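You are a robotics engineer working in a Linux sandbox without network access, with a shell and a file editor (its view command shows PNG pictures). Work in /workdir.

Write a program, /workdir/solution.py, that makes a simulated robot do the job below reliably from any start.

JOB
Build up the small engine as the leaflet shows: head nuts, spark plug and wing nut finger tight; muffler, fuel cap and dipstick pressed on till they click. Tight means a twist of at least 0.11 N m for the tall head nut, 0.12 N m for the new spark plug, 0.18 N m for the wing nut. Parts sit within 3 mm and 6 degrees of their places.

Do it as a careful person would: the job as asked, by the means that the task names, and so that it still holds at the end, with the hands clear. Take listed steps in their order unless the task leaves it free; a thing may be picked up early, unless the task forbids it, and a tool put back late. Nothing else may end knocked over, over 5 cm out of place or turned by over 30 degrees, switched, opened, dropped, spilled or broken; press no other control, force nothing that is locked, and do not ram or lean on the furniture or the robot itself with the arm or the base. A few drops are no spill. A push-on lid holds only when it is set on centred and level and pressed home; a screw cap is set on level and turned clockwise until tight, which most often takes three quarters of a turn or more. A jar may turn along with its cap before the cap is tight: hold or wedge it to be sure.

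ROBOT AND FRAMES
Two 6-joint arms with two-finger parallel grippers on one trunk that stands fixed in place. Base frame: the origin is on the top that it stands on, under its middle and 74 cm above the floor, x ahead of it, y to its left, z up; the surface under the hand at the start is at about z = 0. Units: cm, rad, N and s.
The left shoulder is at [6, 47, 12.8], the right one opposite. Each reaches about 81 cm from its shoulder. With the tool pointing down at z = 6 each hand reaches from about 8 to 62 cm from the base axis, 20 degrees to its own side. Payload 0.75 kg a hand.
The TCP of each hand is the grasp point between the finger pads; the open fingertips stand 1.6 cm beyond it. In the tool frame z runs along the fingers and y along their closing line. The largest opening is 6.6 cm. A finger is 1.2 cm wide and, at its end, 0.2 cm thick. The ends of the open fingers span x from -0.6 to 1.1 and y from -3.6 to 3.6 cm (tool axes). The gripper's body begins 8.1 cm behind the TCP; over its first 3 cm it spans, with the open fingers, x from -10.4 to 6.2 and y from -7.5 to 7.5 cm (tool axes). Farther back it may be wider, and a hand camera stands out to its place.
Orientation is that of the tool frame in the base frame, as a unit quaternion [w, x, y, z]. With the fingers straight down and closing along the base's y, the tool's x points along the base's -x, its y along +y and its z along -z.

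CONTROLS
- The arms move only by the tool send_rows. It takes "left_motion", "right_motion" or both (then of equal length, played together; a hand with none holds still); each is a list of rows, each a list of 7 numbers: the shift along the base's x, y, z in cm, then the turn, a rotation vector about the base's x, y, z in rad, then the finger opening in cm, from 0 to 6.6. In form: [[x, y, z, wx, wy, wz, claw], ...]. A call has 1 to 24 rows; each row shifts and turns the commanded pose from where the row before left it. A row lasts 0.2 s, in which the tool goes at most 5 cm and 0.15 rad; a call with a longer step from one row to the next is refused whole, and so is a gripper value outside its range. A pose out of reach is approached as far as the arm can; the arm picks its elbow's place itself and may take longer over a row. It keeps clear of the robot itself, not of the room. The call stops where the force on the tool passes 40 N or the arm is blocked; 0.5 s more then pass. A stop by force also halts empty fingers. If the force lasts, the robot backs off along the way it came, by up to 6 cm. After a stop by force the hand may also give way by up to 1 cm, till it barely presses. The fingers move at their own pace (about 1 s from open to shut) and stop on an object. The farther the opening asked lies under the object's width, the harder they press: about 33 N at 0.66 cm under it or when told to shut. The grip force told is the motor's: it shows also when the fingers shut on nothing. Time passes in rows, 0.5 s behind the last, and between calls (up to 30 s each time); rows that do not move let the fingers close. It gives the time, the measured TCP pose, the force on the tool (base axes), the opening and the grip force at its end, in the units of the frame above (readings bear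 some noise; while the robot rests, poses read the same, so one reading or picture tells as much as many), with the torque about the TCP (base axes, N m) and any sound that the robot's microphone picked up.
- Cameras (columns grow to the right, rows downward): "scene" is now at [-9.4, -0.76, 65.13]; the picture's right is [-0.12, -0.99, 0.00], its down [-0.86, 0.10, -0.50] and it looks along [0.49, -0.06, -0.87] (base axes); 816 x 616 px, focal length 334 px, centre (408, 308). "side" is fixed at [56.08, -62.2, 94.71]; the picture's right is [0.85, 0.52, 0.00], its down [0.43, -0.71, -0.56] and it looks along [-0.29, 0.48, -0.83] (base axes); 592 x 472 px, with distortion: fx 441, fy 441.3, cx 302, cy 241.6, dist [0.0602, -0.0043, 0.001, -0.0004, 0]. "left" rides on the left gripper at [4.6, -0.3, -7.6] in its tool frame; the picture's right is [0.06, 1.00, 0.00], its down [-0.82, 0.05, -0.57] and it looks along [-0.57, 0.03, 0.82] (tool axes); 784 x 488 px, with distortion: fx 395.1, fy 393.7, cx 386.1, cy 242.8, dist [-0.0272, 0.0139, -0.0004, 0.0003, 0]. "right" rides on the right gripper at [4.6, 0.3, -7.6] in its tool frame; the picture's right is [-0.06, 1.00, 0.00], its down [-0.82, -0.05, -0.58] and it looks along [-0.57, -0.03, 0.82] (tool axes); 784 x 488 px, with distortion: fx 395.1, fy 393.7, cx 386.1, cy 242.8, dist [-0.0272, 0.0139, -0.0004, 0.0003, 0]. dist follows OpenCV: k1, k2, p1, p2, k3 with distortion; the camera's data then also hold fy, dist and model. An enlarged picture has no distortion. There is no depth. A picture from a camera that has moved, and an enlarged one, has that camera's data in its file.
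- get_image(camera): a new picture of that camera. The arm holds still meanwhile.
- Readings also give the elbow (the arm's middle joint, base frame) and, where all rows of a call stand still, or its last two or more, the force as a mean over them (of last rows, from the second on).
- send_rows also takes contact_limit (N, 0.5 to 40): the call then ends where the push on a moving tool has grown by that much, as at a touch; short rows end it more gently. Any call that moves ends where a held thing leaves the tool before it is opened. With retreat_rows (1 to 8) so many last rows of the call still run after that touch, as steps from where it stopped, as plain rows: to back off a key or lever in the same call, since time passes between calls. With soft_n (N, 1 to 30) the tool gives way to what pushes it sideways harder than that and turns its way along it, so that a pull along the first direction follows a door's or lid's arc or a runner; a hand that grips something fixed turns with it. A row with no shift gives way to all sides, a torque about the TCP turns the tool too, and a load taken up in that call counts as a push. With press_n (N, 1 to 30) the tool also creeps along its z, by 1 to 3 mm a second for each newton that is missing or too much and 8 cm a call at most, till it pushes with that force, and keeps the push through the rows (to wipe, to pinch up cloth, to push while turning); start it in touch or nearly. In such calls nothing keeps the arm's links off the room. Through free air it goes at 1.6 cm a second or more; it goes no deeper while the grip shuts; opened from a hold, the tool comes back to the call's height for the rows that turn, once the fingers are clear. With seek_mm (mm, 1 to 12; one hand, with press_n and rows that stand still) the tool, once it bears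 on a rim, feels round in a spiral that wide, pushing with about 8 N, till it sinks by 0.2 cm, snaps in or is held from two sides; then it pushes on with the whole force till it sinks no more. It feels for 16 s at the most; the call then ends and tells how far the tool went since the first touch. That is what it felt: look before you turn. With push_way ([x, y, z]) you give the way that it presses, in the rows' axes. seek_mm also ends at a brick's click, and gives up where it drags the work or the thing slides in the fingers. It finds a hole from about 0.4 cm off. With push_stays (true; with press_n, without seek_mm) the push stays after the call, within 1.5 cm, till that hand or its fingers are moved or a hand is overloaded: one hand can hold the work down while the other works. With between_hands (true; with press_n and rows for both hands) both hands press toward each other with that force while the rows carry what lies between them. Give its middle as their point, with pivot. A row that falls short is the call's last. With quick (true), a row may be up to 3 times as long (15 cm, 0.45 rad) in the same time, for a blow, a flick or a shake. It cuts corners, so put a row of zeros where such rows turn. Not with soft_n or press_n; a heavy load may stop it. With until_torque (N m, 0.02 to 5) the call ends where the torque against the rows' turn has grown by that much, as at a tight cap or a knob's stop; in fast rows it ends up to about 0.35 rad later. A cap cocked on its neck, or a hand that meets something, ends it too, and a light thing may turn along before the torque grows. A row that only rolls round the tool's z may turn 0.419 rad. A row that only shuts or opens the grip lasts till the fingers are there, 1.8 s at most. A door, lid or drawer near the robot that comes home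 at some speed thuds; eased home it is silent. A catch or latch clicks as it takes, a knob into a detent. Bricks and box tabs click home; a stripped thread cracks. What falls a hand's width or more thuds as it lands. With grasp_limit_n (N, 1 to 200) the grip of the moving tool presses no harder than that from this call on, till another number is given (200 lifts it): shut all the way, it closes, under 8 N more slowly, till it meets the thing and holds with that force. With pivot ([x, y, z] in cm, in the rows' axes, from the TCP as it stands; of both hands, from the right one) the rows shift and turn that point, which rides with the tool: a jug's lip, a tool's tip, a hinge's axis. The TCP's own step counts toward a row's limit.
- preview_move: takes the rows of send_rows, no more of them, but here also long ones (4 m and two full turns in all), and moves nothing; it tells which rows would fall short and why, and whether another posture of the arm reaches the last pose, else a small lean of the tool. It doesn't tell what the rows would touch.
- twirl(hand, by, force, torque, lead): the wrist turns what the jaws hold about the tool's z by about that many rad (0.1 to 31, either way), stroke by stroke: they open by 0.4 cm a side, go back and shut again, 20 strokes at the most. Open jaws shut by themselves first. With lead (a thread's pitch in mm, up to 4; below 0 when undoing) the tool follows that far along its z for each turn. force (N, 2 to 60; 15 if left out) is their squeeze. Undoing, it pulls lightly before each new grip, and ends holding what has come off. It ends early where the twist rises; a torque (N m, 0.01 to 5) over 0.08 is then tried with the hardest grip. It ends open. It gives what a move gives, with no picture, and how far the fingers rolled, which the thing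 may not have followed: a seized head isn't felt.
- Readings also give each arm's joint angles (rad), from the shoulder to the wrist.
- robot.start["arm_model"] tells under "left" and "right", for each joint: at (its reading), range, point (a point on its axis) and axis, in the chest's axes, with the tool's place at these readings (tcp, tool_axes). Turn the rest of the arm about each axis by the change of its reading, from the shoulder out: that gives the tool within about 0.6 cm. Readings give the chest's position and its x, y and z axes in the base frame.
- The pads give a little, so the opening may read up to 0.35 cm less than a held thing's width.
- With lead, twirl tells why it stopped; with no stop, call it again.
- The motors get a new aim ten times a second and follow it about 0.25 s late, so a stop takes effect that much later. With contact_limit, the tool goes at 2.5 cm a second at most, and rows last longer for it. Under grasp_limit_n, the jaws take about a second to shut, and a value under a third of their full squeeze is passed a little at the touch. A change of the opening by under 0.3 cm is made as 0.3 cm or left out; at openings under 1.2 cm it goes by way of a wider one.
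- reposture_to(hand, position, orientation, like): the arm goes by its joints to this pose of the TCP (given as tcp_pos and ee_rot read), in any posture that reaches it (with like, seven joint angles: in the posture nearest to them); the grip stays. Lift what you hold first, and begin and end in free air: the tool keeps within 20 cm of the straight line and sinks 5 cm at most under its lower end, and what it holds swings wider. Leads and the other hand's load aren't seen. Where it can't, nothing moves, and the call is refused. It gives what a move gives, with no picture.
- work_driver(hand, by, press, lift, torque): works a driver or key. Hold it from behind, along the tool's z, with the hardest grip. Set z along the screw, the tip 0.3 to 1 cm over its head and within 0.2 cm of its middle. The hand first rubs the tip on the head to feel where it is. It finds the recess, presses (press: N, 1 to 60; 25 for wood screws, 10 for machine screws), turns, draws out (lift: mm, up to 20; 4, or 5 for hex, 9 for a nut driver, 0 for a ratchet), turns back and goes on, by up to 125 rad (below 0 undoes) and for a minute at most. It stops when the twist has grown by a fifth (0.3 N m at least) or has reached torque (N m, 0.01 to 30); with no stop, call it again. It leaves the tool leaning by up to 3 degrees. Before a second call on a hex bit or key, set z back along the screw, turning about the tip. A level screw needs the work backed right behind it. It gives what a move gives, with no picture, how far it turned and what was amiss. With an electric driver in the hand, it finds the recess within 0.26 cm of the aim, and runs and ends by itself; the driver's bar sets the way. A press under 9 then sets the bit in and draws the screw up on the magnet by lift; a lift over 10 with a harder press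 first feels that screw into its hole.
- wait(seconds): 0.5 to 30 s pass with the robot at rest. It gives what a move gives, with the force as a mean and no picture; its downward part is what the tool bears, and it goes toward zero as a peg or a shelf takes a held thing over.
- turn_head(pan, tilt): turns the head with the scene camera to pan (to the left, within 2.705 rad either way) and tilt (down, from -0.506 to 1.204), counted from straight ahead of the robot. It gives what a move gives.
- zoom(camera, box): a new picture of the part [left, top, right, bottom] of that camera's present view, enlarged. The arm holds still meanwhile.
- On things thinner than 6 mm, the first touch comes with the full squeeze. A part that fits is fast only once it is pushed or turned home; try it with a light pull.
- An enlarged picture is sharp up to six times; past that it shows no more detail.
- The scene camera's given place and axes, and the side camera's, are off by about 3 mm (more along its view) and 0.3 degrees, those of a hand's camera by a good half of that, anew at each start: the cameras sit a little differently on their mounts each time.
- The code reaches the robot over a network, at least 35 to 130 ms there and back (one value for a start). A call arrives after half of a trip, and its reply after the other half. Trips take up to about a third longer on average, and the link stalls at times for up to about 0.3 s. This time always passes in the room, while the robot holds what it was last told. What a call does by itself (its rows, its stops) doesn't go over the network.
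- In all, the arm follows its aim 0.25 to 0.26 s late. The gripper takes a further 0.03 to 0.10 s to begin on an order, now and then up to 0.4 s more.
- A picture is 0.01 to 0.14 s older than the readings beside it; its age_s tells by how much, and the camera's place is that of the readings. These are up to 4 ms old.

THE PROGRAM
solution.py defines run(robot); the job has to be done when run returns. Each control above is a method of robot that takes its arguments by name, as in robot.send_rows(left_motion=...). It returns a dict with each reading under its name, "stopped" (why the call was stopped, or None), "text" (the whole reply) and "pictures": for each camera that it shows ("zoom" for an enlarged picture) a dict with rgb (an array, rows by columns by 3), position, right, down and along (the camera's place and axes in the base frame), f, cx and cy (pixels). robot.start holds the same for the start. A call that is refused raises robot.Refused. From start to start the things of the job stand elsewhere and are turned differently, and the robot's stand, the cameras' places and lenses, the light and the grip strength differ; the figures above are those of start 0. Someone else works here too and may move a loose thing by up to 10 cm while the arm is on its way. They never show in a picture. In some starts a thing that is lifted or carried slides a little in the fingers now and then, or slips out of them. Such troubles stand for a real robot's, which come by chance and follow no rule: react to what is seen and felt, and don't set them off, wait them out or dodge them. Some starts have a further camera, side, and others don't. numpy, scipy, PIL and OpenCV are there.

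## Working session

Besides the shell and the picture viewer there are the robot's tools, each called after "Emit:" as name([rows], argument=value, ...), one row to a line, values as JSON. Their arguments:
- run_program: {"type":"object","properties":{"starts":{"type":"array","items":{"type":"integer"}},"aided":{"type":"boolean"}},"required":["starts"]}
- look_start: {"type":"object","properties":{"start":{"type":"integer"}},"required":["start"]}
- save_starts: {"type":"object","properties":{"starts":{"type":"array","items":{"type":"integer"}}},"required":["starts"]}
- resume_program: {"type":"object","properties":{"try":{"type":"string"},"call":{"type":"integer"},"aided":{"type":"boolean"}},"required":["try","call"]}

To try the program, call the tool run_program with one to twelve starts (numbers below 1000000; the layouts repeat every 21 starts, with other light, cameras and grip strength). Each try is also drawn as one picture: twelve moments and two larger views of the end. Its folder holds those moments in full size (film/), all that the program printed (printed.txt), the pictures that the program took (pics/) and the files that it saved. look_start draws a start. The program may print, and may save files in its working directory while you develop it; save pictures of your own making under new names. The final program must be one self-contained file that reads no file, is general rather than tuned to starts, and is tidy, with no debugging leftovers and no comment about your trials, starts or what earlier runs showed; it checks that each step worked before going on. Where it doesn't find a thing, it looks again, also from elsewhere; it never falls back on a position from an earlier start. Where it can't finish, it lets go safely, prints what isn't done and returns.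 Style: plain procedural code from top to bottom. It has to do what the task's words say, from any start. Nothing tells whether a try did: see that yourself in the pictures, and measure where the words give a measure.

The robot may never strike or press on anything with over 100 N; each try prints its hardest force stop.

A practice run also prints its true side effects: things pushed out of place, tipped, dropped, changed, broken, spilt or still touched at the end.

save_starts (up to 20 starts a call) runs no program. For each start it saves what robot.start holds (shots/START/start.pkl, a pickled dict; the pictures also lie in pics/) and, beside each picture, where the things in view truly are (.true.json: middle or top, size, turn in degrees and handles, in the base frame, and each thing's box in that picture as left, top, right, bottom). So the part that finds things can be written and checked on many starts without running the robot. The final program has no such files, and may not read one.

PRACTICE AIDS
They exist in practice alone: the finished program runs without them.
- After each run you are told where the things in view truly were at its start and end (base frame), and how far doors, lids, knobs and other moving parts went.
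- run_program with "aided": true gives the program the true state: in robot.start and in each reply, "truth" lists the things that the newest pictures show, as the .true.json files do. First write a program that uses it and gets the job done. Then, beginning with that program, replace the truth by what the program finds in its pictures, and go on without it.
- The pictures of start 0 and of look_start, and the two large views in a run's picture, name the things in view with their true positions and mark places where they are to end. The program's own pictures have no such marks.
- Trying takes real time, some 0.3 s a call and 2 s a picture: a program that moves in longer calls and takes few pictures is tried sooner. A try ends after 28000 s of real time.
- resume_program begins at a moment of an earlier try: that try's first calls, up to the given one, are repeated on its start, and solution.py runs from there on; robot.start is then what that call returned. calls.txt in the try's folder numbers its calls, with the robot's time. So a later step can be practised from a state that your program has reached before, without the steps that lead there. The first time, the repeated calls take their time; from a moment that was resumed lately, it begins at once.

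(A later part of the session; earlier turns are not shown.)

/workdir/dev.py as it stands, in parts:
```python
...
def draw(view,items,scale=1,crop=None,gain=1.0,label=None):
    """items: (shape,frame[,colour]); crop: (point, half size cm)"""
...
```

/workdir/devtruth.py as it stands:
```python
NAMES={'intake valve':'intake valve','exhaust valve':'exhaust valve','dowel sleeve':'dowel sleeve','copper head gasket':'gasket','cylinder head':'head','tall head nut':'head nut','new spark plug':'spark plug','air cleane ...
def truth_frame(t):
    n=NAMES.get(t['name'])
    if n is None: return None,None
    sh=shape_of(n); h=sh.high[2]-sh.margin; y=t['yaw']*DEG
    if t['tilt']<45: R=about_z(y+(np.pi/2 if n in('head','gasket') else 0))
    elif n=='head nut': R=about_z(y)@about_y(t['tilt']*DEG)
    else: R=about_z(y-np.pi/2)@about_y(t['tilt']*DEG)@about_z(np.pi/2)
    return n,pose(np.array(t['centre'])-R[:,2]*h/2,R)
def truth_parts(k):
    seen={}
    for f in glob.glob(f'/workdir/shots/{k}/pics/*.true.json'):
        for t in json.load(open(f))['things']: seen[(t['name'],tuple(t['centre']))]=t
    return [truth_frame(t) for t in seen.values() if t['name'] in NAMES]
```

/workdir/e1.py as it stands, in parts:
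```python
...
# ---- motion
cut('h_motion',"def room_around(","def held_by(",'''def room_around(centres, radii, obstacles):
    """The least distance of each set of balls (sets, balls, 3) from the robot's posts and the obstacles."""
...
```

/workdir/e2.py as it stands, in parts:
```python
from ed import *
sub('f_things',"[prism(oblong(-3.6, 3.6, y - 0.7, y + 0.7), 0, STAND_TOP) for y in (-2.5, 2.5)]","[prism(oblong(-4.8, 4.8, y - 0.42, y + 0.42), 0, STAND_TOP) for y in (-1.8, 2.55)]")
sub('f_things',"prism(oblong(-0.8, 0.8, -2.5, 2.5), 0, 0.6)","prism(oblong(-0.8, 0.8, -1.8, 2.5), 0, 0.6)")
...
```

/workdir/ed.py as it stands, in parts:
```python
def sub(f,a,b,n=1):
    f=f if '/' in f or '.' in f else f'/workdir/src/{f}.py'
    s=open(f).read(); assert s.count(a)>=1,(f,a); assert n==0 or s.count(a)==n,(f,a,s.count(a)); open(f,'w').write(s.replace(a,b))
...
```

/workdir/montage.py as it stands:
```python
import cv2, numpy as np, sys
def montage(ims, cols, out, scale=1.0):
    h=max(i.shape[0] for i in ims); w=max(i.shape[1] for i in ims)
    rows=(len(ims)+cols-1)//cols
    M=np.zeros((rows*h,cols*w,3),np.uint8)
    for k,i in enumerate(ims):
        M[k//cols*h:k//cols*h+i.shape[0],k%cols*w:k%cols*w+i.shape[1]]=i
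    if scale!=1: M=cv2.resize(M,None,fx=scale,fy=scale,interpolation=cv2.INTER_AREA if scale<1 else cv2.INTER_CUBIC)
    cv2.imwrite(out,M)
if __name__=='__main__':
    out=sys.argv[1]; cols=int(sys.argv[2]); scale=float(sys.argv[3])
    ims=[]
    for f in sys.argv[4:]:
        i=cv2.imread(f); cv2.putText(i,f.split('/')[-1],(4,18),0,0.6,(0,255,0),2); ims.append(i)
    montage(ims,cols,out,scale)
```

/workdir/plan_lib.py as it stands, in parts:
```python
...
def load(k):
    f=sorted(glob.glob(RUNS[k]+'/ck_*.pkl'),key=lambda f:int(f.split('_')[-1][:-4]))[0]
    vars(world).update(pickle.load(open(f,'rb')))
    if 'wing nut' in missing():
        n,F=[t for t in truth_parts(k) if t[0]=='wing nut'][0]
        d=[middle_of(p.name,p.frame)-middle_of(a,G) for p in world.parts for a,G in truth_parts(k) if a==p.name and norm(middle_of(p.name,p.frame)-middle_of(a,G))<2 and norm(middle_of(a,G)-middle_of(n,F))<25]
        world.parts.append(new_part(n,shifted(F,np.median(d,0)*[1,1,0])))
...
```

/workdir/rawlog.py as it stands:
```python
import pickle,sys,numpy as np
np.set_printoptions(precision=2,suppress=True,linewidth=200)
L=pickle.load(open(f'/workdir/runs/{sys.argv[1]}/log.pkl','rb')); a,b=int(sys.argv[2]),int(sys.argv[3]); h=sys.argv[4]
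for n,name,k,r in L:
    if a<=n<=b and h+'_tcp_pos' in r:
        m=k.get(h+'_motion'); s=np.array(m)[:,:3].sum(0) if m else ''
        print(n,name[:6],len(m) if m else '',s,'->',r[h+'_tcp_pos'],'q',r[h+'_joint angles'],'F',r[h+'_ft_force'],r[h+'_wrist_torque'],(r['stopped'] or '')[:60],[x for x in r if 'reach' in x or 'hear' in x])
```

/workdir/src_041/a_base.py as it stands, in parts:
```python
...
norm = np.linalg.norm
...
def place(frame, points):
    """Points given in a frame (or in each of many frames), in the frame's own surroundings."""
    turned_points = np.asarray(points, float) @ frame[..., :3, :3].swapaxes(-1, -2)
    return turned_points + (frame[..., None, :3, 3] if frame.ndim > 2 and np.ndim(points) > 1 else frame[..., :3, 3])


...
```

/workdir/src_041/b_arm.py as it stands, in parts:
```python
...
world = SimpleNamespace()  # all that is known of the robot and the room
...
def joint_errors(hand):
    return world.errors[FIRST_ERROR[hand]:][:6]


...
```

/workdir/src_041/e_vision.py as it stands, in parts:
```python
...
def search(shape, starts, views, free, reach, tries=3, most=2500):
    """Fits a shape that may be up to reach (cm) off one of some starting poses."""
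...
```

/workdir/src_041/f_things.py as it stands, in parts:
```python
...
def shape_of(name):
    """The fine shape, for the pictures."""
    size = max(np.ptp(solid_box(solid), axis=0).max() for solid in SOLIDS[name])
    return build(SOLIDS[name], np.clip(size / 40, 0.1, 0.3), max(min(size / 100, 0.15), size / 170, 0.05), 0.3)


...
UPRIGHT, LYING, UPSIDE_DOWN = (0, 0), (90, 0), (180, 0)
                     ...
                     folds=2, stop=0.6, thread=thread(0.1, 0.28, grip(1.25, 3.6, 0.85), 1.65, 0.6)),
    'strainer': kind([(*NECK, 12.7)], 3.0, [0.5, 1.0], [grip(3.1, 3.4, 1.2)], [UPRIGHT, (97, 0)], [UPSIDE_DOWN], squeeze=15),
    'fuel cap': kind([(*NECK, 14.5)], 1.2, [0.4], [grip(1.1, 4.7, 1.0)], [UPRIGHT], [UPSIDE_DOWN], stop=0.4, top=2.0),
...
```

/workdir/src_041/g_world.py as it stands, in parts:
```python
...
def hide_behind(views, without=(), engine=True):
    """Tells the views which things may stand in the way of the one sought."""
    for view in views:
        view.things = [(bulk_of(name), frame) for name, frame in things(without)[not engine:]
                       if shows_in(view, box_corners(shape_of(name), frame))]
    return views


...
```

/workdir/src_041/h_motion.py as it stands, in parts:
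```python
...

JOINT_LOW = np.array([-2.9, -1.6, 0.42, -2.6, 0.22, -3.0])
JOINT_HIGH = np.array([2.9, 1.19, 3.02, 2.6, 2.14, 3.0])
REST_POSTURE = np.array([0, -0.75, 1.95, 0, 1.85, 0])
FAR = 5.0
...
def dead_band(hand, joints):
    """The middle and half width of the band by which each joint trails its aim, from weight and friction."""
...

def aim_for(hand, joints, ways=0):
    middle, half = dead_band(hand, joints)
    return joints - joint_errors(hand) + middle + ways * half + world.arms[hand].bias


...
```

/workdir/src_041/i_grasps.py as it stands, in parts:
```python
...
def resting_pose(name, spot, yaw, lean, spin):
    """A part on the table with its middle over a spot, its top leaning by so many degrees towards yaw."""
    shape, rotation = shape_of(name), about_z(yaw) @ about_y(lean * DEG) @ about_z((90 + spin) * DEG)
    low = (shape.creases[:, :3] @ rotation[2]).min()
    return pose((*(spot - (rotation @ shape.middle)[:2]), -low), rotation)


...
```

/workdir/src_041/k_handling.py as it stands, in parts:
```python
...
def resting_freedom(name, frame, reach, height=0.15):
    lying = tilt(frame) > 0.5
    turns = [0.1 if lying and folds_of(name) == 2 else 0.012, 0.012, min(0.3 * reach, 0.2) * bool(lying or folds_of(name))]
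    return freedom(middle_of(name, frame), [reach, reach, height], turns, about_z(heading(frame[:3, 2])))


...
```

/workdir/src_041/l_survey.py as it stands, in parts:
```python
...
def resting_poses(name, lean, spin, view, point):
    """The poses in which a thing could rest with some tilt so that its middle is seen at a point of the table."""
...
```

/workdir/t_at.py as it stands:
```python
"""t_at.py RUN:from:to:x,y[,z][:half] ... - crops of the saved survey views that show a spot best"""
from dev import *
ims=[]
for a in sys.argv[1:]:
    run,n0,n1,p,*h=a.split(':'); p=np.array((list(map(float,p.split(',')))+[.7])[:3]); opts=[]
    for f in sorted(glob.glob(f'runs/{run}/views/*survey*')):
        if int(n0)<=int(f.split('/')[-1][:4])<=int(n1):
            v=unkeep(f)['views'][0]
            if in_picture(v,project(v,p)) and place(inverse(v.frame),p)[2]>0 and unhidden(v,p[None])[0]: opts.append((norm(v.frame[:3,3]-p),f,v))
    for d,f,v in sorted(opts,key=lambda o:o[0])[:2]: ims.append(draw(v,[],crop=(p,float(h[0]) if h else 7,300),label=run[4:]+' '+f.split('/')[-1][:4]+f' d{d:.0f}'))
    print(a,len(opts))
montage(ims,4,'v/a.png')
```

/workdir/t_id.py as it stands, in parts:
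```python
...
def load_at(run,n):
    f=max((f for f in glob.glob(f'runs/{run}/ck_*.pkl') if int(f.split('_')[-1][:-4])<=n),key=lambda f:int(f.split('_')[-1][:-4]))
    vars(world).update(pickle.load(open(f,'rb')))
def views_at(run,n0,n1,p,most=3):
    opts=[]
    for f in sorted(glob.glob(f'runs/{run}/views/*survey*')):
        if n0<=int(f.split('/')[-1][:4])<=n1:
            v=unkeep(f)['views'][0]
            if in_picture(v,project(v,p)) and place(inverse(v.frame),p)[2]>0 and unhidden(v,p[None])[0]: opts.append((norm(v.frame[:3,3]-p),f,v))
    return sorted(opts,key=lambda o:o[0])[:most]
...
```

```bash
cd /workdir && W=170 SKIP='engine \|^    \|^  File\|preview\|checkpoint\|blob' ./lg 040_start1 517 765 | cut -c1-150; python3 rawlog.py 040_start1 198 204 right | cut -c1-200
```

```text
[517|706s] DROP gasket row 2 of 18 hand at [44. 18. 15.] [([45.0, 27.0, 1.0], 0)]
[517|706s] TROUBLE dropped on purpose ['bring:251', '<lambda>:48']
[517|706s] STEP gasket
[540|706s] found with scene missing ['head nut']
[546|742s] found with right missing []
[546|742s] survey: dipstick[46 -39] spark plug[46 -34] head[31 23] gasket[45 27] muffler[55 25] strainer[50 17] element[17 -7] fuel cap[18 17] pan[24 
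[546|742s] plan gasket at [45.2 26.8 1.2] 2.28 left lean 23 [3.2 -0.2 0.1] [-0.3 0.4 1.7 -0.5 0.9 1.5] [-1. 0.6 0.9 -0.2 1.3 0.6]
[549|753s] part gasket 0.85 n 182 off [0.2 0.08 0.05] [0.2 -0.2 0.2]
[553|757s] settle 3 calls [0.05 0.02 0.05] 0.12
[554|757s] part gasket 0.73 n 337 off [0.18 0.09 0.08] [0.4 -0.2 0.1]
[562|766s] settle 7 calls [0.05 -0.04 0.13] 0.14
[563|766s] part gasket 0.71 n 481 off [0.17 0.05 0.02] [-0. 0.1 0.1]
[568|774s] settle 4 calls [0.03 -0.05 0.56] 0.54
[568|774s] TROUBLE the fingers do not get down to the gasket ['bring:250', 'take:178']
[569|778s] STEP gasket
[569|778s] plan gasket at [45.4 26.9 1.2] 2.43 left lean 30 [-3.2 -0.2 0.1] [-0.3 0.3 2. -0.7 0.8 -1.4] [-1. 0.3 1.3 -0.3 1. -2.5]
[571|783s] part gasket 0.84 n 188 off [-0.07 -0.34 0.02] [0.3 -0. 0.1]
[572|785s] settle 0 calls [0.03 0.04 -0.03] 0.34
[573|785s] part gasket 0.81 n 407 off [-0.07 -0.34 0.02] [0.2 -0.2 0.2]
[574|788s] settle 0 calls [-0.02 0.03 -0.06] 0.65
[575|788s] part gasket 0.80 n 606 off [-0.07 -0.34 0.01] [0.2 -0.2 0.2]
[582|797s] settle 6 calls [0.03 0.02 0.42] 0.06
[582|797s] TROUBLE the fingers do not get down to the gasket ['bring:250', 'take:178']
[583|802s] STEP gasket
[583|802s] plan gasket at [45.3 26.5 1.2] 2.99 left lean 45 [3.2 -0.2 0.1] [-0.1 0.5 1.8 -1. 0.9 -1.1] [-0.9 0.4 1.4 -0.7 0.8 -2.1]
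[585|807s] part gasket 0.87 n 243 off [0.53 -0.31 0.11] [0.3 -0. -0.4]
[590|812s] settle 4 calls [0.05 0.07 -0.01] 0.13
[591|812s] part gasket 0.81 n 508 off [0.51 -0.3 0.09] [0.5 -0.2 -0.5]
[593|816s] settle 1 calls [-0. 0.06 -0.02] 0.22
[594|816s] part gasket 0.81 n 771 off [0.5 -0.3 0.07] [0.4 -0.1 -0.5]
[602|826s] settle 7 calls [0.18 -0.08 0.33] 0.42
[603|828s] fingers (0,) w=2.64 g=12.8 F=[-3.0, 0.4, 8.1] M=[-0.08, 0.3, -0.02]
[605|829s] held gasket 0.85 (0.24/0.85) n 216 off [0.31 0.1 0.35] [-0.5 1.8 0.7] w=2.64
[610|837s] held gasket 0.75 (0.75/0.75) n 844 off [0.01 0. -0.01] [-0. -0.1 -0.1] w=2.64
[613|840s] ! reposture_to stopped=stopped (left hand): the held thing left the tool; the commanded pose is now the measured one
[614|842s] TROUBLE the arm was held up ['bring:251', '<lambda>:48', 'lower_into:201', '<lambda>:48', 'settle:196']
[616|850s] STEP gasket
[641|850s] found with scene missing ['gasket', 'head nut']
[652|884s] found with right missing ['gasket']
[659|896s] found with right missing ['gasket']
[670|902s] found with right missing ['gasket']
[679|909s] found with left missing ['gasket']
[683|917s] found with right missing ['gasket']
[688|924s] found with right missing ['gasket']
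[698|933s] found with left missing ['gasket']
[709|937s] found with left missing ['gasket']
[719|944s] found with right missing ['gasket']
[727|953s] found with left missing ['gasket']
[727|953s] survey: dipstick[46 -39] spark plug[46 -34] head[31 23] element[17 -7] muffler[55 25] strainer[50 17] fuel cap[18 17] pan[24 -21] lid[35 -3
[732|961s] seated gasket 0.31 0.75 n 924 at [-0.01 -0.08 0.3] tilt 4.2
[736|963s] seated gasket 0.31 0.76 n 928 at [-0.01 -0.09 0.29] tilt 4.2
[736|963s] STEP head
[736|963s] plan head at [31.4 23.2 -0.] 1.48 left lean 38 [0. -0.08 2.75] [-1.1 0. 2.5 1.2 0.5 1.3] [-1.3 0.6 0.9 0.6 1.5 1.8]
[740|975s] part head 0.71 n 960 off [0.11 0.09 -0.01] [0.2 -0.1 0.2]
[746|981s] settle 5 calls [-0.01 0.02 -0.01] 0.39
[747|981s] part head 0.70 n 1783 off [0.11 0.08 -0.] [0.1 -0.1 0.1]
[751|986s] settle 3 calls [0.04 -0.01 0.02] 0.3
[752|986s] part head 0.71 n 2574 off [0.11 0.08 -0.] [0.2 -0.1 0.2]
[758|993s] settle 5 calls [0.03 0.02 0.54] 0.32
[759|999s] fingers (0,) w=1.76 g=3.4 F=[-2.4, -1.7, 3.6] M=[0.05, 0.05, 0.16]
[760|1001s] TROUBLE the fingers do not get down to the head ['bring:250', 'take:178']
[762|1010s] STEP head
[762|1010s] plan head at [31.5 23.3 -0.] 2.28 left lean 38 [0. -0.08 2.75] [-1.1 0. 2.4 1.2 0.5 1.3] [-1.3 0.6 0.9 0.6 1.5 1.8]
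[765|1018s] part head 0.73 n 857 off [1.54 0.68 -0.02] [-0. -0.2 -0.9]
198 send_r 5 [-0.01  0.18 -1.81] -> [31.59, -5.83, 19.35] q [0.754, 0.737, 0.0, 0.77, 0.764, 2.012, -1.948] F [9.7, 8.2, 4.6] [-0.08, 0.14, -0.02]  []
199 send_r 4 [ 0.01  0.04 -0.89] -> [31.56, -5.81, 18.29] q [0.754, 0.737, 0.0, 0.808, 0.754, 1.986, -1.976] F [10.2, 11.3, 3.9] [-0.06, 0.15, 0.02]  []
200 send_r 3 [ 0.19 -0.09 -0.02] -> [31.5, -5.75, 18.27] q [0.756, 0.735, 0.0, 0.813, 0.757, 1.983, -1.977] F [8.9, 9.3, 3.4] [-0.2, 0.19, 0.18]  []
201 send_r 5 [0.02 0.16 0.21] -> [31.51, -5.73, 18.29] q [0.756, 0.742, 0.0, 0.801, 0.759, 1.991, -1.967] F [-16.4, -15.9, -9.0] [0.31, -0.22, -0.14]  []
202 send_r 6 [ 2.58 -0.95  1.69] -> [31.84, -6.07, 18.42] q [0.752, 0.791, 0.0, 0.716, 0.771, 2.065, -1.927] F [12.8, 9.8, 7.7] [-0.08, 0.05, 0.01] stopped in row 5 (right hand): the force on the tool
203 repost   -> [31.84, -6.07, 18.42] q [0.752, 0.791, 0.0, 0.716, 0.771, 2.065, -1.929] F [12.8, 11.7, 5.4] [-0.16, 0.17, 0.03]  []
```

```bash
cd /workdir && python3 - <<'E'
import pickle,glob
f=sorted(glob.glob('shots/*/start.pkl'))[0]; d=pickle.load(open(f,'rb'))
print(d['arm_model']['left']['range'])
E
cat t_slip.py; python3 t_slip.py 036 037 039 2>&1 | cut -c1-220 | tail -30; cat t_model.py
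```

```text
[[-3.05433, 3.05433], [-1.81514, 1.22173], [0.0, 0.0], [0.03491, 3.10669], [-3.05433, 3.05433], [-1.8326, 2.19911], [-3.05433, 3.05433]]
import glob,pickle,sys,numpy as np
for f in sorted(sum((glob.glob(f'runs/{r}_start*/log.pkl') for r in sys.argv[1:]),[])):
    L=pickle.load(open(f,'rb'))
    for i,(n,name,k,r) in enumerate(L):
        if 'left the tool' in str(r.get('stopped')):
            h='left' if 'left hand' in r['stopped'] else 'right'
            p=[l[3] for l in L[:i] if h+'_tcp_pos' in l[3]][-1]
            rows=np.array(k.get(h+'_motion',[[0]*7]))
            print(f[5:-8],n,r['stopped'][8:18],'of',len(rows),'from',np.round(p[h+'_tcp_pos']),'w',p[h+'_gripper_width'],'g',p[h+'_grasp_force'],'to',np.round(r[h+'_tcp_pos']),'w',r[h+'_gripper_width'],r.get('heard'))
036_start1 886 in row 5 ( of 16 from [ 23. -21.   3.] w 5.68 g 32.7 to [ 23. -21.  11.] w 0.0 None
036_start4 1045 in row 1 ( of 1 from [29. -3. 22.] w 1.74 g 3.2 to [29. -3. 21.] w 1.72 None
036_start6 1031 in row 1 ( of 1 from [24. -8. 22.] w 1.67 g 2.8 to [24. -8. 22.] w 1.65 None
037_start11 702 in row 5 ( of 6 from [ 40. -11.   4.] w 1.4 g 32.4 to [ 37. -19.   5.] w 0.0 None
037_start11 842 in row 3 ( of 3 from [ 38. -15.   3.] w 1.62 g 32.8 to [ 36. -20.   5.] w 0.0 None
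037_start13 642 in row 4 ( of 24 from [ 21. -42.   3.] w 1.43 g 26.2 to [ 25. -40.   5.] w 0.0 None
039_start17 1077 in row 1 ( of 1 from [29. -9. 21.] w 1.72 g 6.6 to [30. -9. 21.] w 1.34 None
039_start18 1069 in row 1 ( of 1 from [29. -8. 21.] w 1.68 g 6.3 to [29. -8. 21.] w 1.68 None
039_start19 846 in row 6 ( of 14 from [ 27. -23.   3.] w 5.67 g 27.4 to [ 27. -12.  16.] w 0.0 None
039_start19 875 in row 5 ( of 21 from [ 30. -17.   3.] w 5.69 g 27.1 to [ 29. -18.  15.] w 0.0 None
039_start20 370 in row 24  of 24 from [ 11. -20.   5.] w 4.94 g 31.5 to [27. -3. 25.] w 0.0 None
039_start20 857 in row 8 ( of 24 from [ 34. -21.   3.] w 1.6 g 33.1 to [ 30. -25.  10.] w 0.0 None
039_start20 1140 in row 5 ( of 16 from [ 27. -20.   3.] w 5.62 g 32.5 to [ 32. -26.  12.] w 0.0 None
039_start20 1299 in row 1 ( of 1 from [ 24. -13.  22.] w 1.69 g 4.3 to [ 24. -13.  22.] w 1.66 None
039_start20 1300 (right han of 1 from [ 24. -13.  22.] w 1.66 g 4.2 to [ 24. -13.  22.] w 1.63 None
039_start23 1011 in row 8 ( of 19 from [ 32. -49.   3.] w 5.66 g 24.4 to [ 38. -32.  13.] w 0.0 None
039_start26 408 in row 9 ( of 24 from [14. -1.  5.] w 4.92 g 31.9 to [17. -1. 16.] w 0.0 None
from dev import *
name=sys.argv[1]; out={}
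for f in sorted(glob.glob(f"runs/03[79]_*/views/*_{name.replace(' ','_')}.pkl"))[::int(sys.argv[2])]:
    d=unkeep(f)
    for v in d['views']: v.things=[(bulk_of(n),F) for n,F in d['things'] if n!=name and shows_in(v,box_corners(shape_of(n),F))]
    r=fit(shape_of(name),d['frame'],d['views'],freedom(middle_of(name,d['frame']),[.1]*3,[.02,.02,.05]),FINE)
    out.setdefault(d['tag'].split()[0],[]).append([r.score,r.count,*(r.frame-d['frame'])[:3,3]])
for k,v in out.items(): print(k,len(v),np.mean(v,0),'min',np.min(v,0)[0].round(2))
```

```bash
cd /workdir && python3 - <<'E'
import glob,re,collections,numpy as np
C=collections.defaultdict(list)
for f in sorted(glob.glob('runs/0[23][0-9]_start*/log.txt')):
    run=f.split('/')[1]
    if int(run[:3])<29: continue
    prev=None; step=None
    for l in open(f,errors='ignore'):
        m=re.search(r'STEP (.*)',l)
        if m: step=m[1]; prev=None
        if 'left the tool' in l and step!='wing nut': C['LOST '+str(step)].append(run+l.split('|')[0])
        m=re.search(r'held (.*?) score ([\d.]+) .* off \[(.*?)\] \[(.*?)\] w=([\d.]+)',l)
        if m:
            o=np.array(m[3].split(),float); a=np.array(m[4].split(),float)
            if prev==m[1] and float(m[5])>.2 and (np.linalg.norm(o)>.3 or np.linalg.norm(a)>7): C['slid '+m[1]].append(f"{run}{l.split('|')[0]} {o.round(1)} {a.round()}")
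            prev=m[1]
        if 'fingers (0' in l: prev=None
for k in sorted(C): print(k,len(C[k]),C[k][:4])
E
```

```text
LOST gasket 1 ['029_start10[347']
LOST head 2 ['039_start20[370', '039_start26[408']
LOST head nut 4 ['037_start11[702', '037_start11[842', '037_start13[642', '039_start20[857']
LOST lid 2 ['039_start20[1140', '039_start23[1011']
LOST pan 3 ['036_start1[886', '039_start19[846', '039_start19[875']
slid dipstick 6 ['036_start0[1195 [-0.3  0.1  0.2] [-1. -1. -1.]', '036_start7[1227 [-0.   0.5  0.1] [-6. -1. -4.]', '036_start7[1253 [-0.5 -0.1 -0.8] [  0. -13.   2.]', '036_start7[1271 [-0.1 -0.3 -0.4] [ 2. -7.  3.]']
slid dowel sleeve 9 ['029_start0[218 [0.  0.  0.3] [ 0. 27. -0.]', '029_start2[267 [ 0.2  0.  -0.4] [ 1. -3. -0.]', '029_start2[309 [-0. -0. -0.] [-0. 12.  0.]', '034_start9[216 [ 0.5 -0.  -0.2] [-2. 19. -0.]']
slid exhaust valve 2 ['029_start3[142 [ 0.3 -0.  -0.2] [ 0. -0. -0.]', '036_start3[140 [ 0.1  0.  -0.4] [ 0. -0. -0.]']
slid gasket 1 ['039_start19[310 [-0.1 -0.   0.4] [ 4. -0.  1.]']
slid head 1 ['039_start23[400 [-0.1  0.   0.4] [ 0. -0.  0.]']
slid intake valve 3 ['034_start1[140 [ 0.2 -0.  -0.3] [ 0. -1.  0.]', '034_start5[91 [-0.1 -0.2 -0.4] [ 0. -0.  0.]', '036_start6[88 [-0.1 -0.1 -0.3] [0. 0. 0.]']
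slid lid 3 ['039_start23[1249 [ 0.2 -0.  -0.5] [-2.  1.  0.]', '039_start23[1373 [ 0.   0.1 -0.5] [-2.  1. -0.]', '039_start23[1438 [-0.  -0.  -0.5] [-3.  5.  0.]']
slid muffler 1 ['037_start15[1304 [0.2 0.1 0.2] [ 0. -0. -0.]']
```

```bash
cd /workdir && cat ed.py && python3 - <<'E'
from ed import *
sub('h_motion',"""JOINT_LOW = np.array([-2.9, -1.6, 0.42, -2.6, 0.22, -3.0])
JOINT_HIGH = np.array([2.9, 1.19, 3.02, 2.6, 2.14, 3.0])
""","""JOINT_LOW = np.array([-2.9, -1.6, 0.42, -2.6, 0.22, -2.9])
JOINT_HIGH = np.array([2.9, 1.19, 3.02, 2.6, 2.14, 2.9])
END_STOPS = np.array([[-3.04, -1.8, 0.05, -3.04, 0.05, -3.04], [3.04, 1.215, 3.1, 3.04, 2.19, 3.04]])
""")
sub('h_motion',"""def aim_for(hand, joints, ways=0):
    middle, half = dead_band(hand, joints)
    return joints - joint_errors(hand) + middle + ways * half + world.arms[hand].bias""","""def aim_for(hand, joints, ways=0):
    \"\"\"The aim that brings the arm to some true angles. One beyond an end stop would make the robot swing to another posture.\"\"\"
    middle, half = dead_band(hand, joints)
    return np.clip(joints - joint_errors(hand) + middle + ways * half + world.arms[hand].bias, *END_STOPS)""")
sub('f_things',"[UPRIGHT, (97, 0)], [UPSIDE_DOWN], squeeze=15)","[UPRIGHT, (82, 0)], [UPSIDE_DOWN], squeeze=15)")
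E
python3 - <<'E'
import sys; sys.path.insert(0,'/workdir')
from dev import *
for name in ('strainer','spark plug','head nut','dipstick','intake valve'):
    s=shape_of(name); P=s.creases[:,:3]
    for spin in (0,30):
        out=[]
        for lean in np.arange(70,112,1.):
            F=resting_pose(name,np.zeros(2),0,lean,spin); Q=place(F,P); low=Q[Q[:,2]<0.03]; out.append((np.ptp(low[:,0]).round(1),lean,np.ptp(low[:,1]).round(1)))
        print(name,spin,sorted(out)[-3:])
E
grep -a "DROP strainer\|DROP spark\|DROP dipst" runs/040_start*/log.txt | cut -c1-150
```

```text
def sub(f,a,b,n=1):
    f=f if '/' in f or '.' in f else f'/workdir/src/{f}.py'
    s=open(f).read(); assert s.count(a)>=1,(f,a); assert n==0 or s.count(a)==n,(f,a,s.count(a)); open(f,'w').write(s.replace(a,b))
def cut(f,a,b,new):
    """replaces from a up to (not including) b"""
    f=f if '/' in f or '.' in f else f'/workdir/src/{f}.py'
    s=open(f).read(); assert s.count(a)==1,(f,a,s.count(a)); i=s.index(a); j=len(s) if b is None else s.index(b,i+1); open(f,'w').write(s[:i]+new+s[j:])
strainer 0 [(np.float64(0.2), np.float64(97.0), np.float64(0.7)), (np.float64(0.2), np.float64(98.0), np.float64(0.7)), (np.float64(2.8), np.float64(82.0), np.float64(0.5))]
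strainer 30 [(np.float64(0.2), np.float64(97.0), np.float64(0.7)), (np.float64(0.2), np.float64(98.0), np.float64(0.7)), (np.float64(2.8), np.float64(82.0), np.float64(0.5))]
spark plug 0 [(np.float64(1.2), np.float64(109.0), np.float64(0.1)), (np.float64(1.6), np.float64(77.0), np.float64(1.1)), (np.float64(3.4), np.float64(98.0), np.float64(1.1))]
spark plug 30 [(np.float64(1.7), np.float64(72.0), np.float64(0.2)), (np.float64(1.7), np.float64(73.0), np.float64(0.2)), (np.float64(3.6), np.float64(100.0), np.float64(0.2))]
head nut 0 [(np.float64(0.3), np.float64(95.0), np.float64(0.4)), (np.float64(2.6), np.float64(97.0), np.float64(0.9)), (np.float64(2.8), np.float64(96.0), np.float64(0.7))]
head nut 30 [(np.float64(0.3), np.float64(96.0), np.float64(0.1)), (np.float64(0.3), np.float64(97.0), np.float64(0.1)), (np.float64(2.7), np.float64(94.0), np.float64(0.4))]
dipstick 0 [(np.float64(0.0), np.float64(111.0), np.float64(0.2)), (np.float64(2.0), np.float64(90.0), np.float64(0.2)), (np.float64(7.8), np.float64(83.0), np.float64(0.2))]
dipstick 30 [(np.float64(0.0), np.float64(111.0), np.float64(0.2)), (np.float64(2.0), np.float64(90.0), np.float64(0.2)), (np.float64(7.8), np.float64(83.0), np.float64(0.3))]
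intake valve 0 [(np.float64(0.2), np.float64(97.0), np.float64(0.3)), (np.float64(0.2), np.float64(98.0), np.float64(0.3)), (np.float64(6.7), np.float64(82.0), np.float64(0.2))]
intake valve 30 [(np.float64(0.2), np.float64(97.0), np.float64(0.3)), (np.float64(0.2), np.float64(98.0), np.float64(0.3)), (np.float64(6.7), np.float64(82.0), np.float64(0.2))]
runs/040_start1/log.txt:[1571|1963s] DROP strainer row 7 of 14 hand at [42. 14. 25.] [([56.0, 13.0, 2.0], 82)]
runs/040_start1/log.txt:[1936|2353s] DROP dipstick row 3 of 23 hand at [ 46. -35.  24.] []
runs/040_start3/log.txt:[1332|1597s] DROP spark plug row 3 of 29 hand at [ 45. -24.  12.] [([46.0, -28.0, 8.0], 0)]
runs/040_start3/log.txt:[2159|2399s] DROP strainer row 2 of 12 hand at [30. 28. 20.] [([30.0, 28.0, 2.0], 0)]
runs/040_start3/log.txt:[2362|2637s] DROP dipstick row 6 of 23 hand at [ 41. -12.  26.] []
runs/040_start4/log.txt:[1089|1486s] DROP spark plug row 3 of 31 hand at [ 45. -18.  12.] [([50.0, -14.0, 1.0], 97)]
runs/040_start4/log.txt:[2129|2568s] DROP strainer row 6 of 14 hand at [29. 23. 24.] [([21.0, 32.0, 2.0], 180)]
runs/040_start4/log.txt:[2773|3326s] DROP dipstick row 3 of 61 hand at [ 46. -26.  16.] []
runs/040_start6/log.txt:[1131|1482s] DROP spark plug row 7 of 21 hand at [ 36. -12.  20.] [([34.0, -14.0, 1.0], 97)]
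runs/040_start6/log.txt:[1968|2465s] DROP strainer row 6 of 14 hand at [23. 18. 24.] [([8.0, 19.0, 2.0], 180)]
runs/040_start6/log.txt:[2189|2764s] DROP dipstick row 6 of 22 hand at [ 32. -10.  29.] []
```

```bash
cd /workdir && rm -f v/a.png; grep -a "FAILED\|TROUBLE" runs/040_start6/log.txt | grep -av purpose | cut -c1-100; python3 t_id.py 040_start6 1131 1300 "spark plug" 34,-14; python3 t_at.py 040_start6:1131:1300:34,-14:5 040_start4:1089:1580:50,-14:6 040_start1:1936:2418:50,-26:8 040_start3:2362:2814:33,-15:8 040_start4:1665:2109:26,-15:6 040_start1:1571:1788:56,13:5
```

```text
[1248|1602s] TROUBLE the spark plug is not on its place ['part_for:43', 'height_on_seat:24', 'lose:1
[1372|1723s] TROUBLE the spark plug is not on its place ['part_for:43', 'height_on_seat:24', 'lose:1
[1504|1849s] TROUBLE the spark plug is not on its place ['part_for:43', 'height_on_seat:24', 'lose:1
[1626|1965s] TROUBLE the spark plug is not on its place ['part_for:43', 'height_on_seat:24', 'lose:1
[1626|1965s] FAILED spark plug
[1851|2255s] TROUBLE the wing nut cannot be taken ['bring:254', 'doubt:24']
[1974|2465s] TROUBLE the strainer cannot be taken ['bring:254', 'doubt:24']
[1980|2465s] TROUBLE the strainer cannot be taken ['bring:254', 'doubt:24']
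[2098|2626s] TROUBLE the strainer is not on its place ['part_for:43', 'height_on_seat:24', 'lose:14'
[2106|2634s] TROUBLE the strainer cannot be taken ['bring:254', 'doubt:24']
[2106|2634s] FAILED strainer
/1289_survey.pkl blob [ 34.8 -13.4] 298 r 4.5 size 3.9
     97 score 0.40 n 330/332 apart True cov 0.94 tint 0.99 [ 34.1 -13.3   0.9]
     0 score 0.20 n 122/122 apart True cov 0.38 tint 0.12 [ 35.2 -14.3   3.6]
/1188_survey.pkl blob [ 34.6 -13.4] 411 r 4.3 size 3.9
     97 score 0.43 n 267/267 apart True cov 0.86 tint 0.94 [ 34.1 -13.3   0.9]
     0 score 0.16 n 270/270 apart True cov 0.42 tint 1.00 [ 34.6 -15.2   3.6]
/1277_survey.pkl blob [ 37.2 -15.8] 66 r 2.3 size 3.9
     97 score 0.26 n 221/312 apart True cov 0.79 tint 0.81 [ 34.6 -12.8   0.9]
     0 score 0.21 n 200/313 apart True cov 0.61 tint 0.79 [ 36.  -13.4   3.6]
040_start6:1131:1300:34,-14:5 4
040_start4:1089:1580:50,-14:6 11
040_start1:1936:2418:50,-26:8 6
040_start3:2362:2814:33,-15:8 7
040_start4:1665:2109:26,-15:6 8
040_start1:1571:1788:56,13:5 8
```

View /workdir/v/a.png

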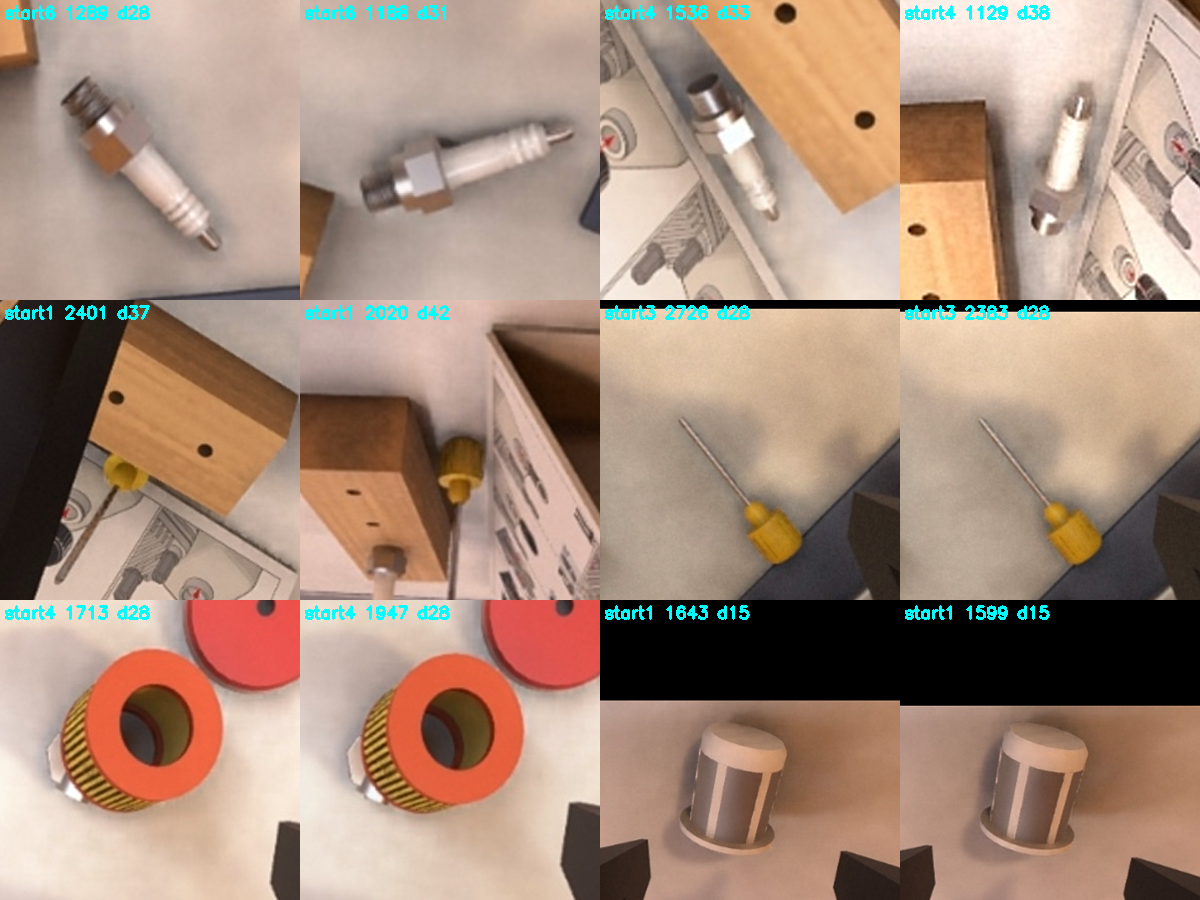

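```bash
cd /workdir && rm -f v/a.png; cat > t_plug.py <<'E'
from t_id import *
ims=[]
for run,n0,n1,p in (('040_start6',1131,1600,(34,-13.3,.9)),('040_start4',1089,1580,(50.3,-13.8,.9))):
    p=np.array(p); load_at(run,n1); name='spark plug'; shape=shape_of(name)
    world.parts=[q for q in world.parts if q.name!=name]
    for d,f,v in views_at(run,n0,n1,p,2):
        hide_behind([v]); eye=v.frame[:3,3]; point=eye+(p-eye)*eye[2]/(eye[2]-p[2])
        for spin in (0,30):
            st=resting_poses(name,97,spin,v,point); r=search(shape,st,[v],resting_freedom(name,st[-1],2,.04),2,3,500)
            print(run,f[-15:],spin,round(r.score,2),r.count); ims.append(draw(v,[(shape,r.frame)],crop=(p,4.5,330)))
montage(ims,4,'v/a.png')
E
python3 t_plug.py
```

```text
040_start6 1289_survey.pkl 0 0.39 330
040_start6 1289_survey.pkl 30 0.45 299
040_start6 1564_survey.pkl 0 0.38 327
040_start6 1564_survey.pkl 30 0.46 299
040_start4 1536_survey.pkl 0 0.39 345
040_start4 1536_survey.pkl 30 0.44 341
040_start4 1129_survey.pkl 0 0.31 335
040_start4 1129_survey.pkl 30 0.3 326
```

View /workdir/v/a.png

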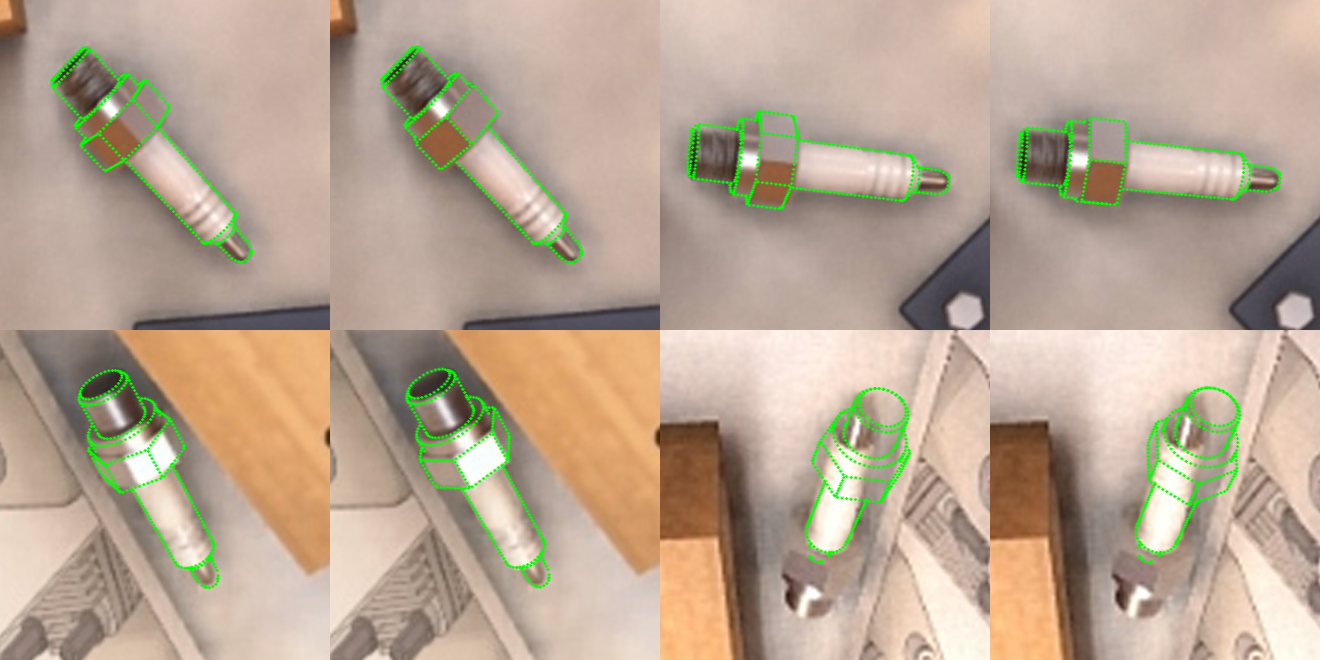

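```bash
cd /workdir && for s in 7 6; do echo == $s; n=$(grep -a "DROP gasket" runs/040_start$s/log.txt | sed 's/\[\([0-9]*\).*/\1/'); W=140 SKIP='engine \|^    \|^  File\|preview\|checkpoint\|blob\|found with\|STEP' ./lg 040_start$s $n $((n+330)) | grep -a "gasket\|fingers\|TROUBLE\|!" | grep -av survey: | head -32; done; python3 - <<'E'
import glob,re,collections,numpy as np
C=collections.defaultdict(list)
for f in sorted(glob.glob('runs/03[679]_start*/log.txt')):
    for l in open(f,errors='ignore'):
        m=re.search(r'seated (.*?) (-?[\d.]+) score ([\d.]+) n (\d+)',l)
        if m: C[m[1]].append(float(m[3]))
F=collections.defaultdict(list)
for f in sorted(glob.glob('runs/040_start*/log.txt')):
    L=open(f,errors='ignore').read().split('\n')
    for i,l in enumerate(L):
        m=re.search(r'seated (.*?) (-?[\d.]+|None) score ([\d.]+) n (\d+)',l)
        if m and any('survey:' in x for x in L[max(0,i-12):i]) and not any('plan' in x for x in L[max(0,i-12):i]): F[m[1]].append(float(m[3]))
for k in C: print(k,np.percentile(C[k],[0,10,50]).round(2),F.get(k))
E
```

```text
== 7
[587|886s] DROP gasket row 5 of 18 hand at [39. 12. 20.] [([48.0, 18.0, 0.0], 0)]
[587|886s] TROUBLE dropped on purpose ['bring:251', '<lambda>:48']
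[687|986s] plan gasket at [46.6 18.5 1.1] 1.91 left lean 8 [3.2 -0.2 0.1] [-0.5 0.7 1.2 -0.2 1.2 1.] [-1. 0.5 1. -0.1 1.5 0.6]
[689|991s] part gasket 0.71 n 175 off [0.64 0.06 -1.23] [-0.5 -2.6 -0.]
[694|996s] part gasket 0.74 n 339 off [0.62 0.05 -1.27] [-0.4 -3.2 0.1]
[697|999s] part gasket 0.73 n 503 off [0.61 0.08 -1.22] [-0.3 -3.7 0.2]
[701|1008s] fingers (0,) w=0.0 g=14.1 F=[7.0, -4.4, -1.2] M=[0.1, 0.11, 0.01]
[703|1009s] held gasket 0.24 (0.24/0.79) n 80 off [-0.02 -0.04 0.03] [-0.3 -0.1 -0.6] w=0.0
[703|1009s] TROUBLE the gasket is not in the hand ['bring:250', 'take:184', '<lambda>:48', 'sight_held:90']
[732|1052s] plan gasket at [47.5 16.9 1.2] 2.28 left lean 23 [3.2 -0.2 0.1] [-0.4 0.6 1.5 -0.5 0.9 1.3] [-0.9 0.4 1.3 -0.3 1.2 0.7]
[735|1065s] part gasket 0.84 n 103 off [-0.34 1.64 -1.3] [1.2 0.5 -0.]
[735|1065s] plan gasket at [47.2 18.5 -0.1] inf
[735|1065s] plan gasket at [47.2 18.5 -0.1] inf
[735|1065s] plan gasket at [47.2 18.5 -0.1] inf
[735|1065s] plan gasket at [47.2 18.5 -0.1] inf
[735|1065s] plan gasket at [47.2 18.5 -0.1] inf
[735|1065s] plan gasket at [47.2 18.5 -0.1] inf
[735|1065s] plan gasket at [47.2 18.5 -0.1] inf
[735|1065s] plan gasket at [47.2 18.5 -0.1] inf
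[735|1065s] plan gasket at [47.2 18.5 -0.1] inf
[735|1065s] plan gasket at [47.2 18.5 -0.1] inf
[735|1065s] TROUBLE the gasket cannot be taken ['bring:254', 'doubt:24']
[791|1142s] plan gasket at [45.7 18.8 1.2] 2.44 left lean 30 [-3.2 -0.2 0.1] [-0.5 0.4 1.9 -0.7 0.7 -1.7] [-1. 0.2 1.6 -0.3 0.9 -2.4]
[793|1148s] part gasket 0.75 n 197 off [1.33 -0.32 -1.18] [-0.4 -0.9 -1.6]
[793|1148s] plan gasket at [47.1 18.5 -0.1] inf
[793|1148s] plan gasket at [47.1 18.5 -0.1] inf
[793|1148s] plan gasket at [47.1 18.5 -0.1] inf
[793|1148s] plan gasket at [47.1 18.5 -0.1] inf
[793|1148s] plan gasket at [47.1 18.5 -0.1] inf
[793|1148s] plan gasket at [47.1 18.5 -0.1] inf
[793|1148s] plan gasket at [47.1 18.5 -0.1] inf
[793|1148s] plan gasket at [47.1 18.5 -0.1] inf
== 6
[486|660s] DROP gasket row 4 of 18 hand at [38. 16. 20.] [([44.0, 22.0, 1.0], 13)]
[486|660s] TROUBLE dropped on purpose ['bring:251', '<lambda>:48']
[598|769s] seated gasket -0.19 0.57 n 920 at [-0. 0.01 -0.19] tilt 0.2
[602|772s] seated gasket -0.19 0.57 n 920 at [-0.01 0.03 -0.17] tilt 0.2
[623|802s] fingers (0,) w=5.08 g=2.1 F=[3.2, -0.7, 0.5] M=[0.1, 0.12, -0.07]
[625|805s] fingers (0,) w=5.03 g=27.3 F=[5.1, -0.9, 0.9] M=[0.42, 0.33, -0.15]
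[631|813s] fingers (5.38,) w=5.24 g=0.0 F=[-1.1, 0.8, 1.1] M=[0.06, -0.05, -0.09]
[664|850s] fingers (0,) w=4.96 g=3.1 F=[-0.3, 0.1, 0.4] M=[0.17, 0.12, 0.09]
[666|852s] fingers (0,) w=4.93 g=27.5 F=[3.9, -3.6, 1.6] M=[0.09, 0.35, 0.03]
[669|853s] ! send_rows heard=thud
[671|860s] TROUBLE dropped on purpose ['bring:251', '<lambda>:48']
[713|923s] fingers (0,) w=4.96 g=3.4 F=[-0.2, 0.5, 0.0] M=[0.04, 0.0, 0.02]
[715|926s] fingers (0,) w=4.93 g=28.3 F=[-1.8, 1.1, -2.1] M=[-0.17, -0.16, 0.01]
[738|954s] fingers (5.329999999999999,) w=5.34 g=0.2 F=[7.6, -16.6, 3.7] M=[0.17, 0.01, 0.02]
[763|984s] fingers (0,) w=1.62 g=28.5 F=[2.3, -1.7, 0.0] M=[0.06, 0.17, 0.17]
[766|985s] ! send_rows heard=thud
[768|992s] TROUBLE dropped on purpose ['bring:251', '<lambda>:48']
[785|1011s] fingers (0,) w=1.62 g=28.9 F=[0.9, -0.1, -0.2] M=[0.09, -0.05, -0.13]
[807|1036s] fingers (2.72,) w=2.72 g=0.2 F=[1.4, 0.0, -0.5] M=[0.06, 0.16, -0.15]
intake valve [0.6  0.61 0.67] None
exhaust valve [0.5  0.53 0.58] None
dowel sleeve [0.49 0.53 0.56] [0.42, 0.39]
gasket [0.64 0.65 0.71] [0.75, 0.76, 0.57, 0.57]
head [0.39 0.68 0.71] [0.16, 0.15]
head nut [0.5 0.6 0.7] None
spark plug [0.42 0.48 0.52] [0.24, 0.25, 0.2, 0.22, 0.21, 0.23, 0.16, 0.19, 0.2, 0.18, 0.17, 0.19, 0.19, 0.19, 0.23, 0.21, 0.21, 0.19, 0.2, 0.21, 0.24, 0.19]
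pan [0.61 0.63 0.69] None
element [0.56 0.6  0.62] [0.23, 0.22, 0.23, 0.22, 0.22, 0.21, 0.24, 0.24]
lid [0.39 0.46 0.66] None
wing nut [0.47 0.56 0.62] None
strainer [0.59 0.62 0.66] [0.35, 0.35, 0.34, 0.33, 0.31, 0.32]
fuel cap [0.57 0.61 0.65] None
dipstick [0.37 0.45 0.52] [0.15, 0.16, 0.18, 0.16, 0.17, 0.15, 0.15, 0.17, 0.21, 0.21, 0.21, 0.19, 0.19, 0.21, 0.2, 0.2, 0.18, 0.16, 0.17, 0.17, 0.16, 0.16, 0.16, 0.16]
muffler [0.45 0.52 0.6 ] None
```

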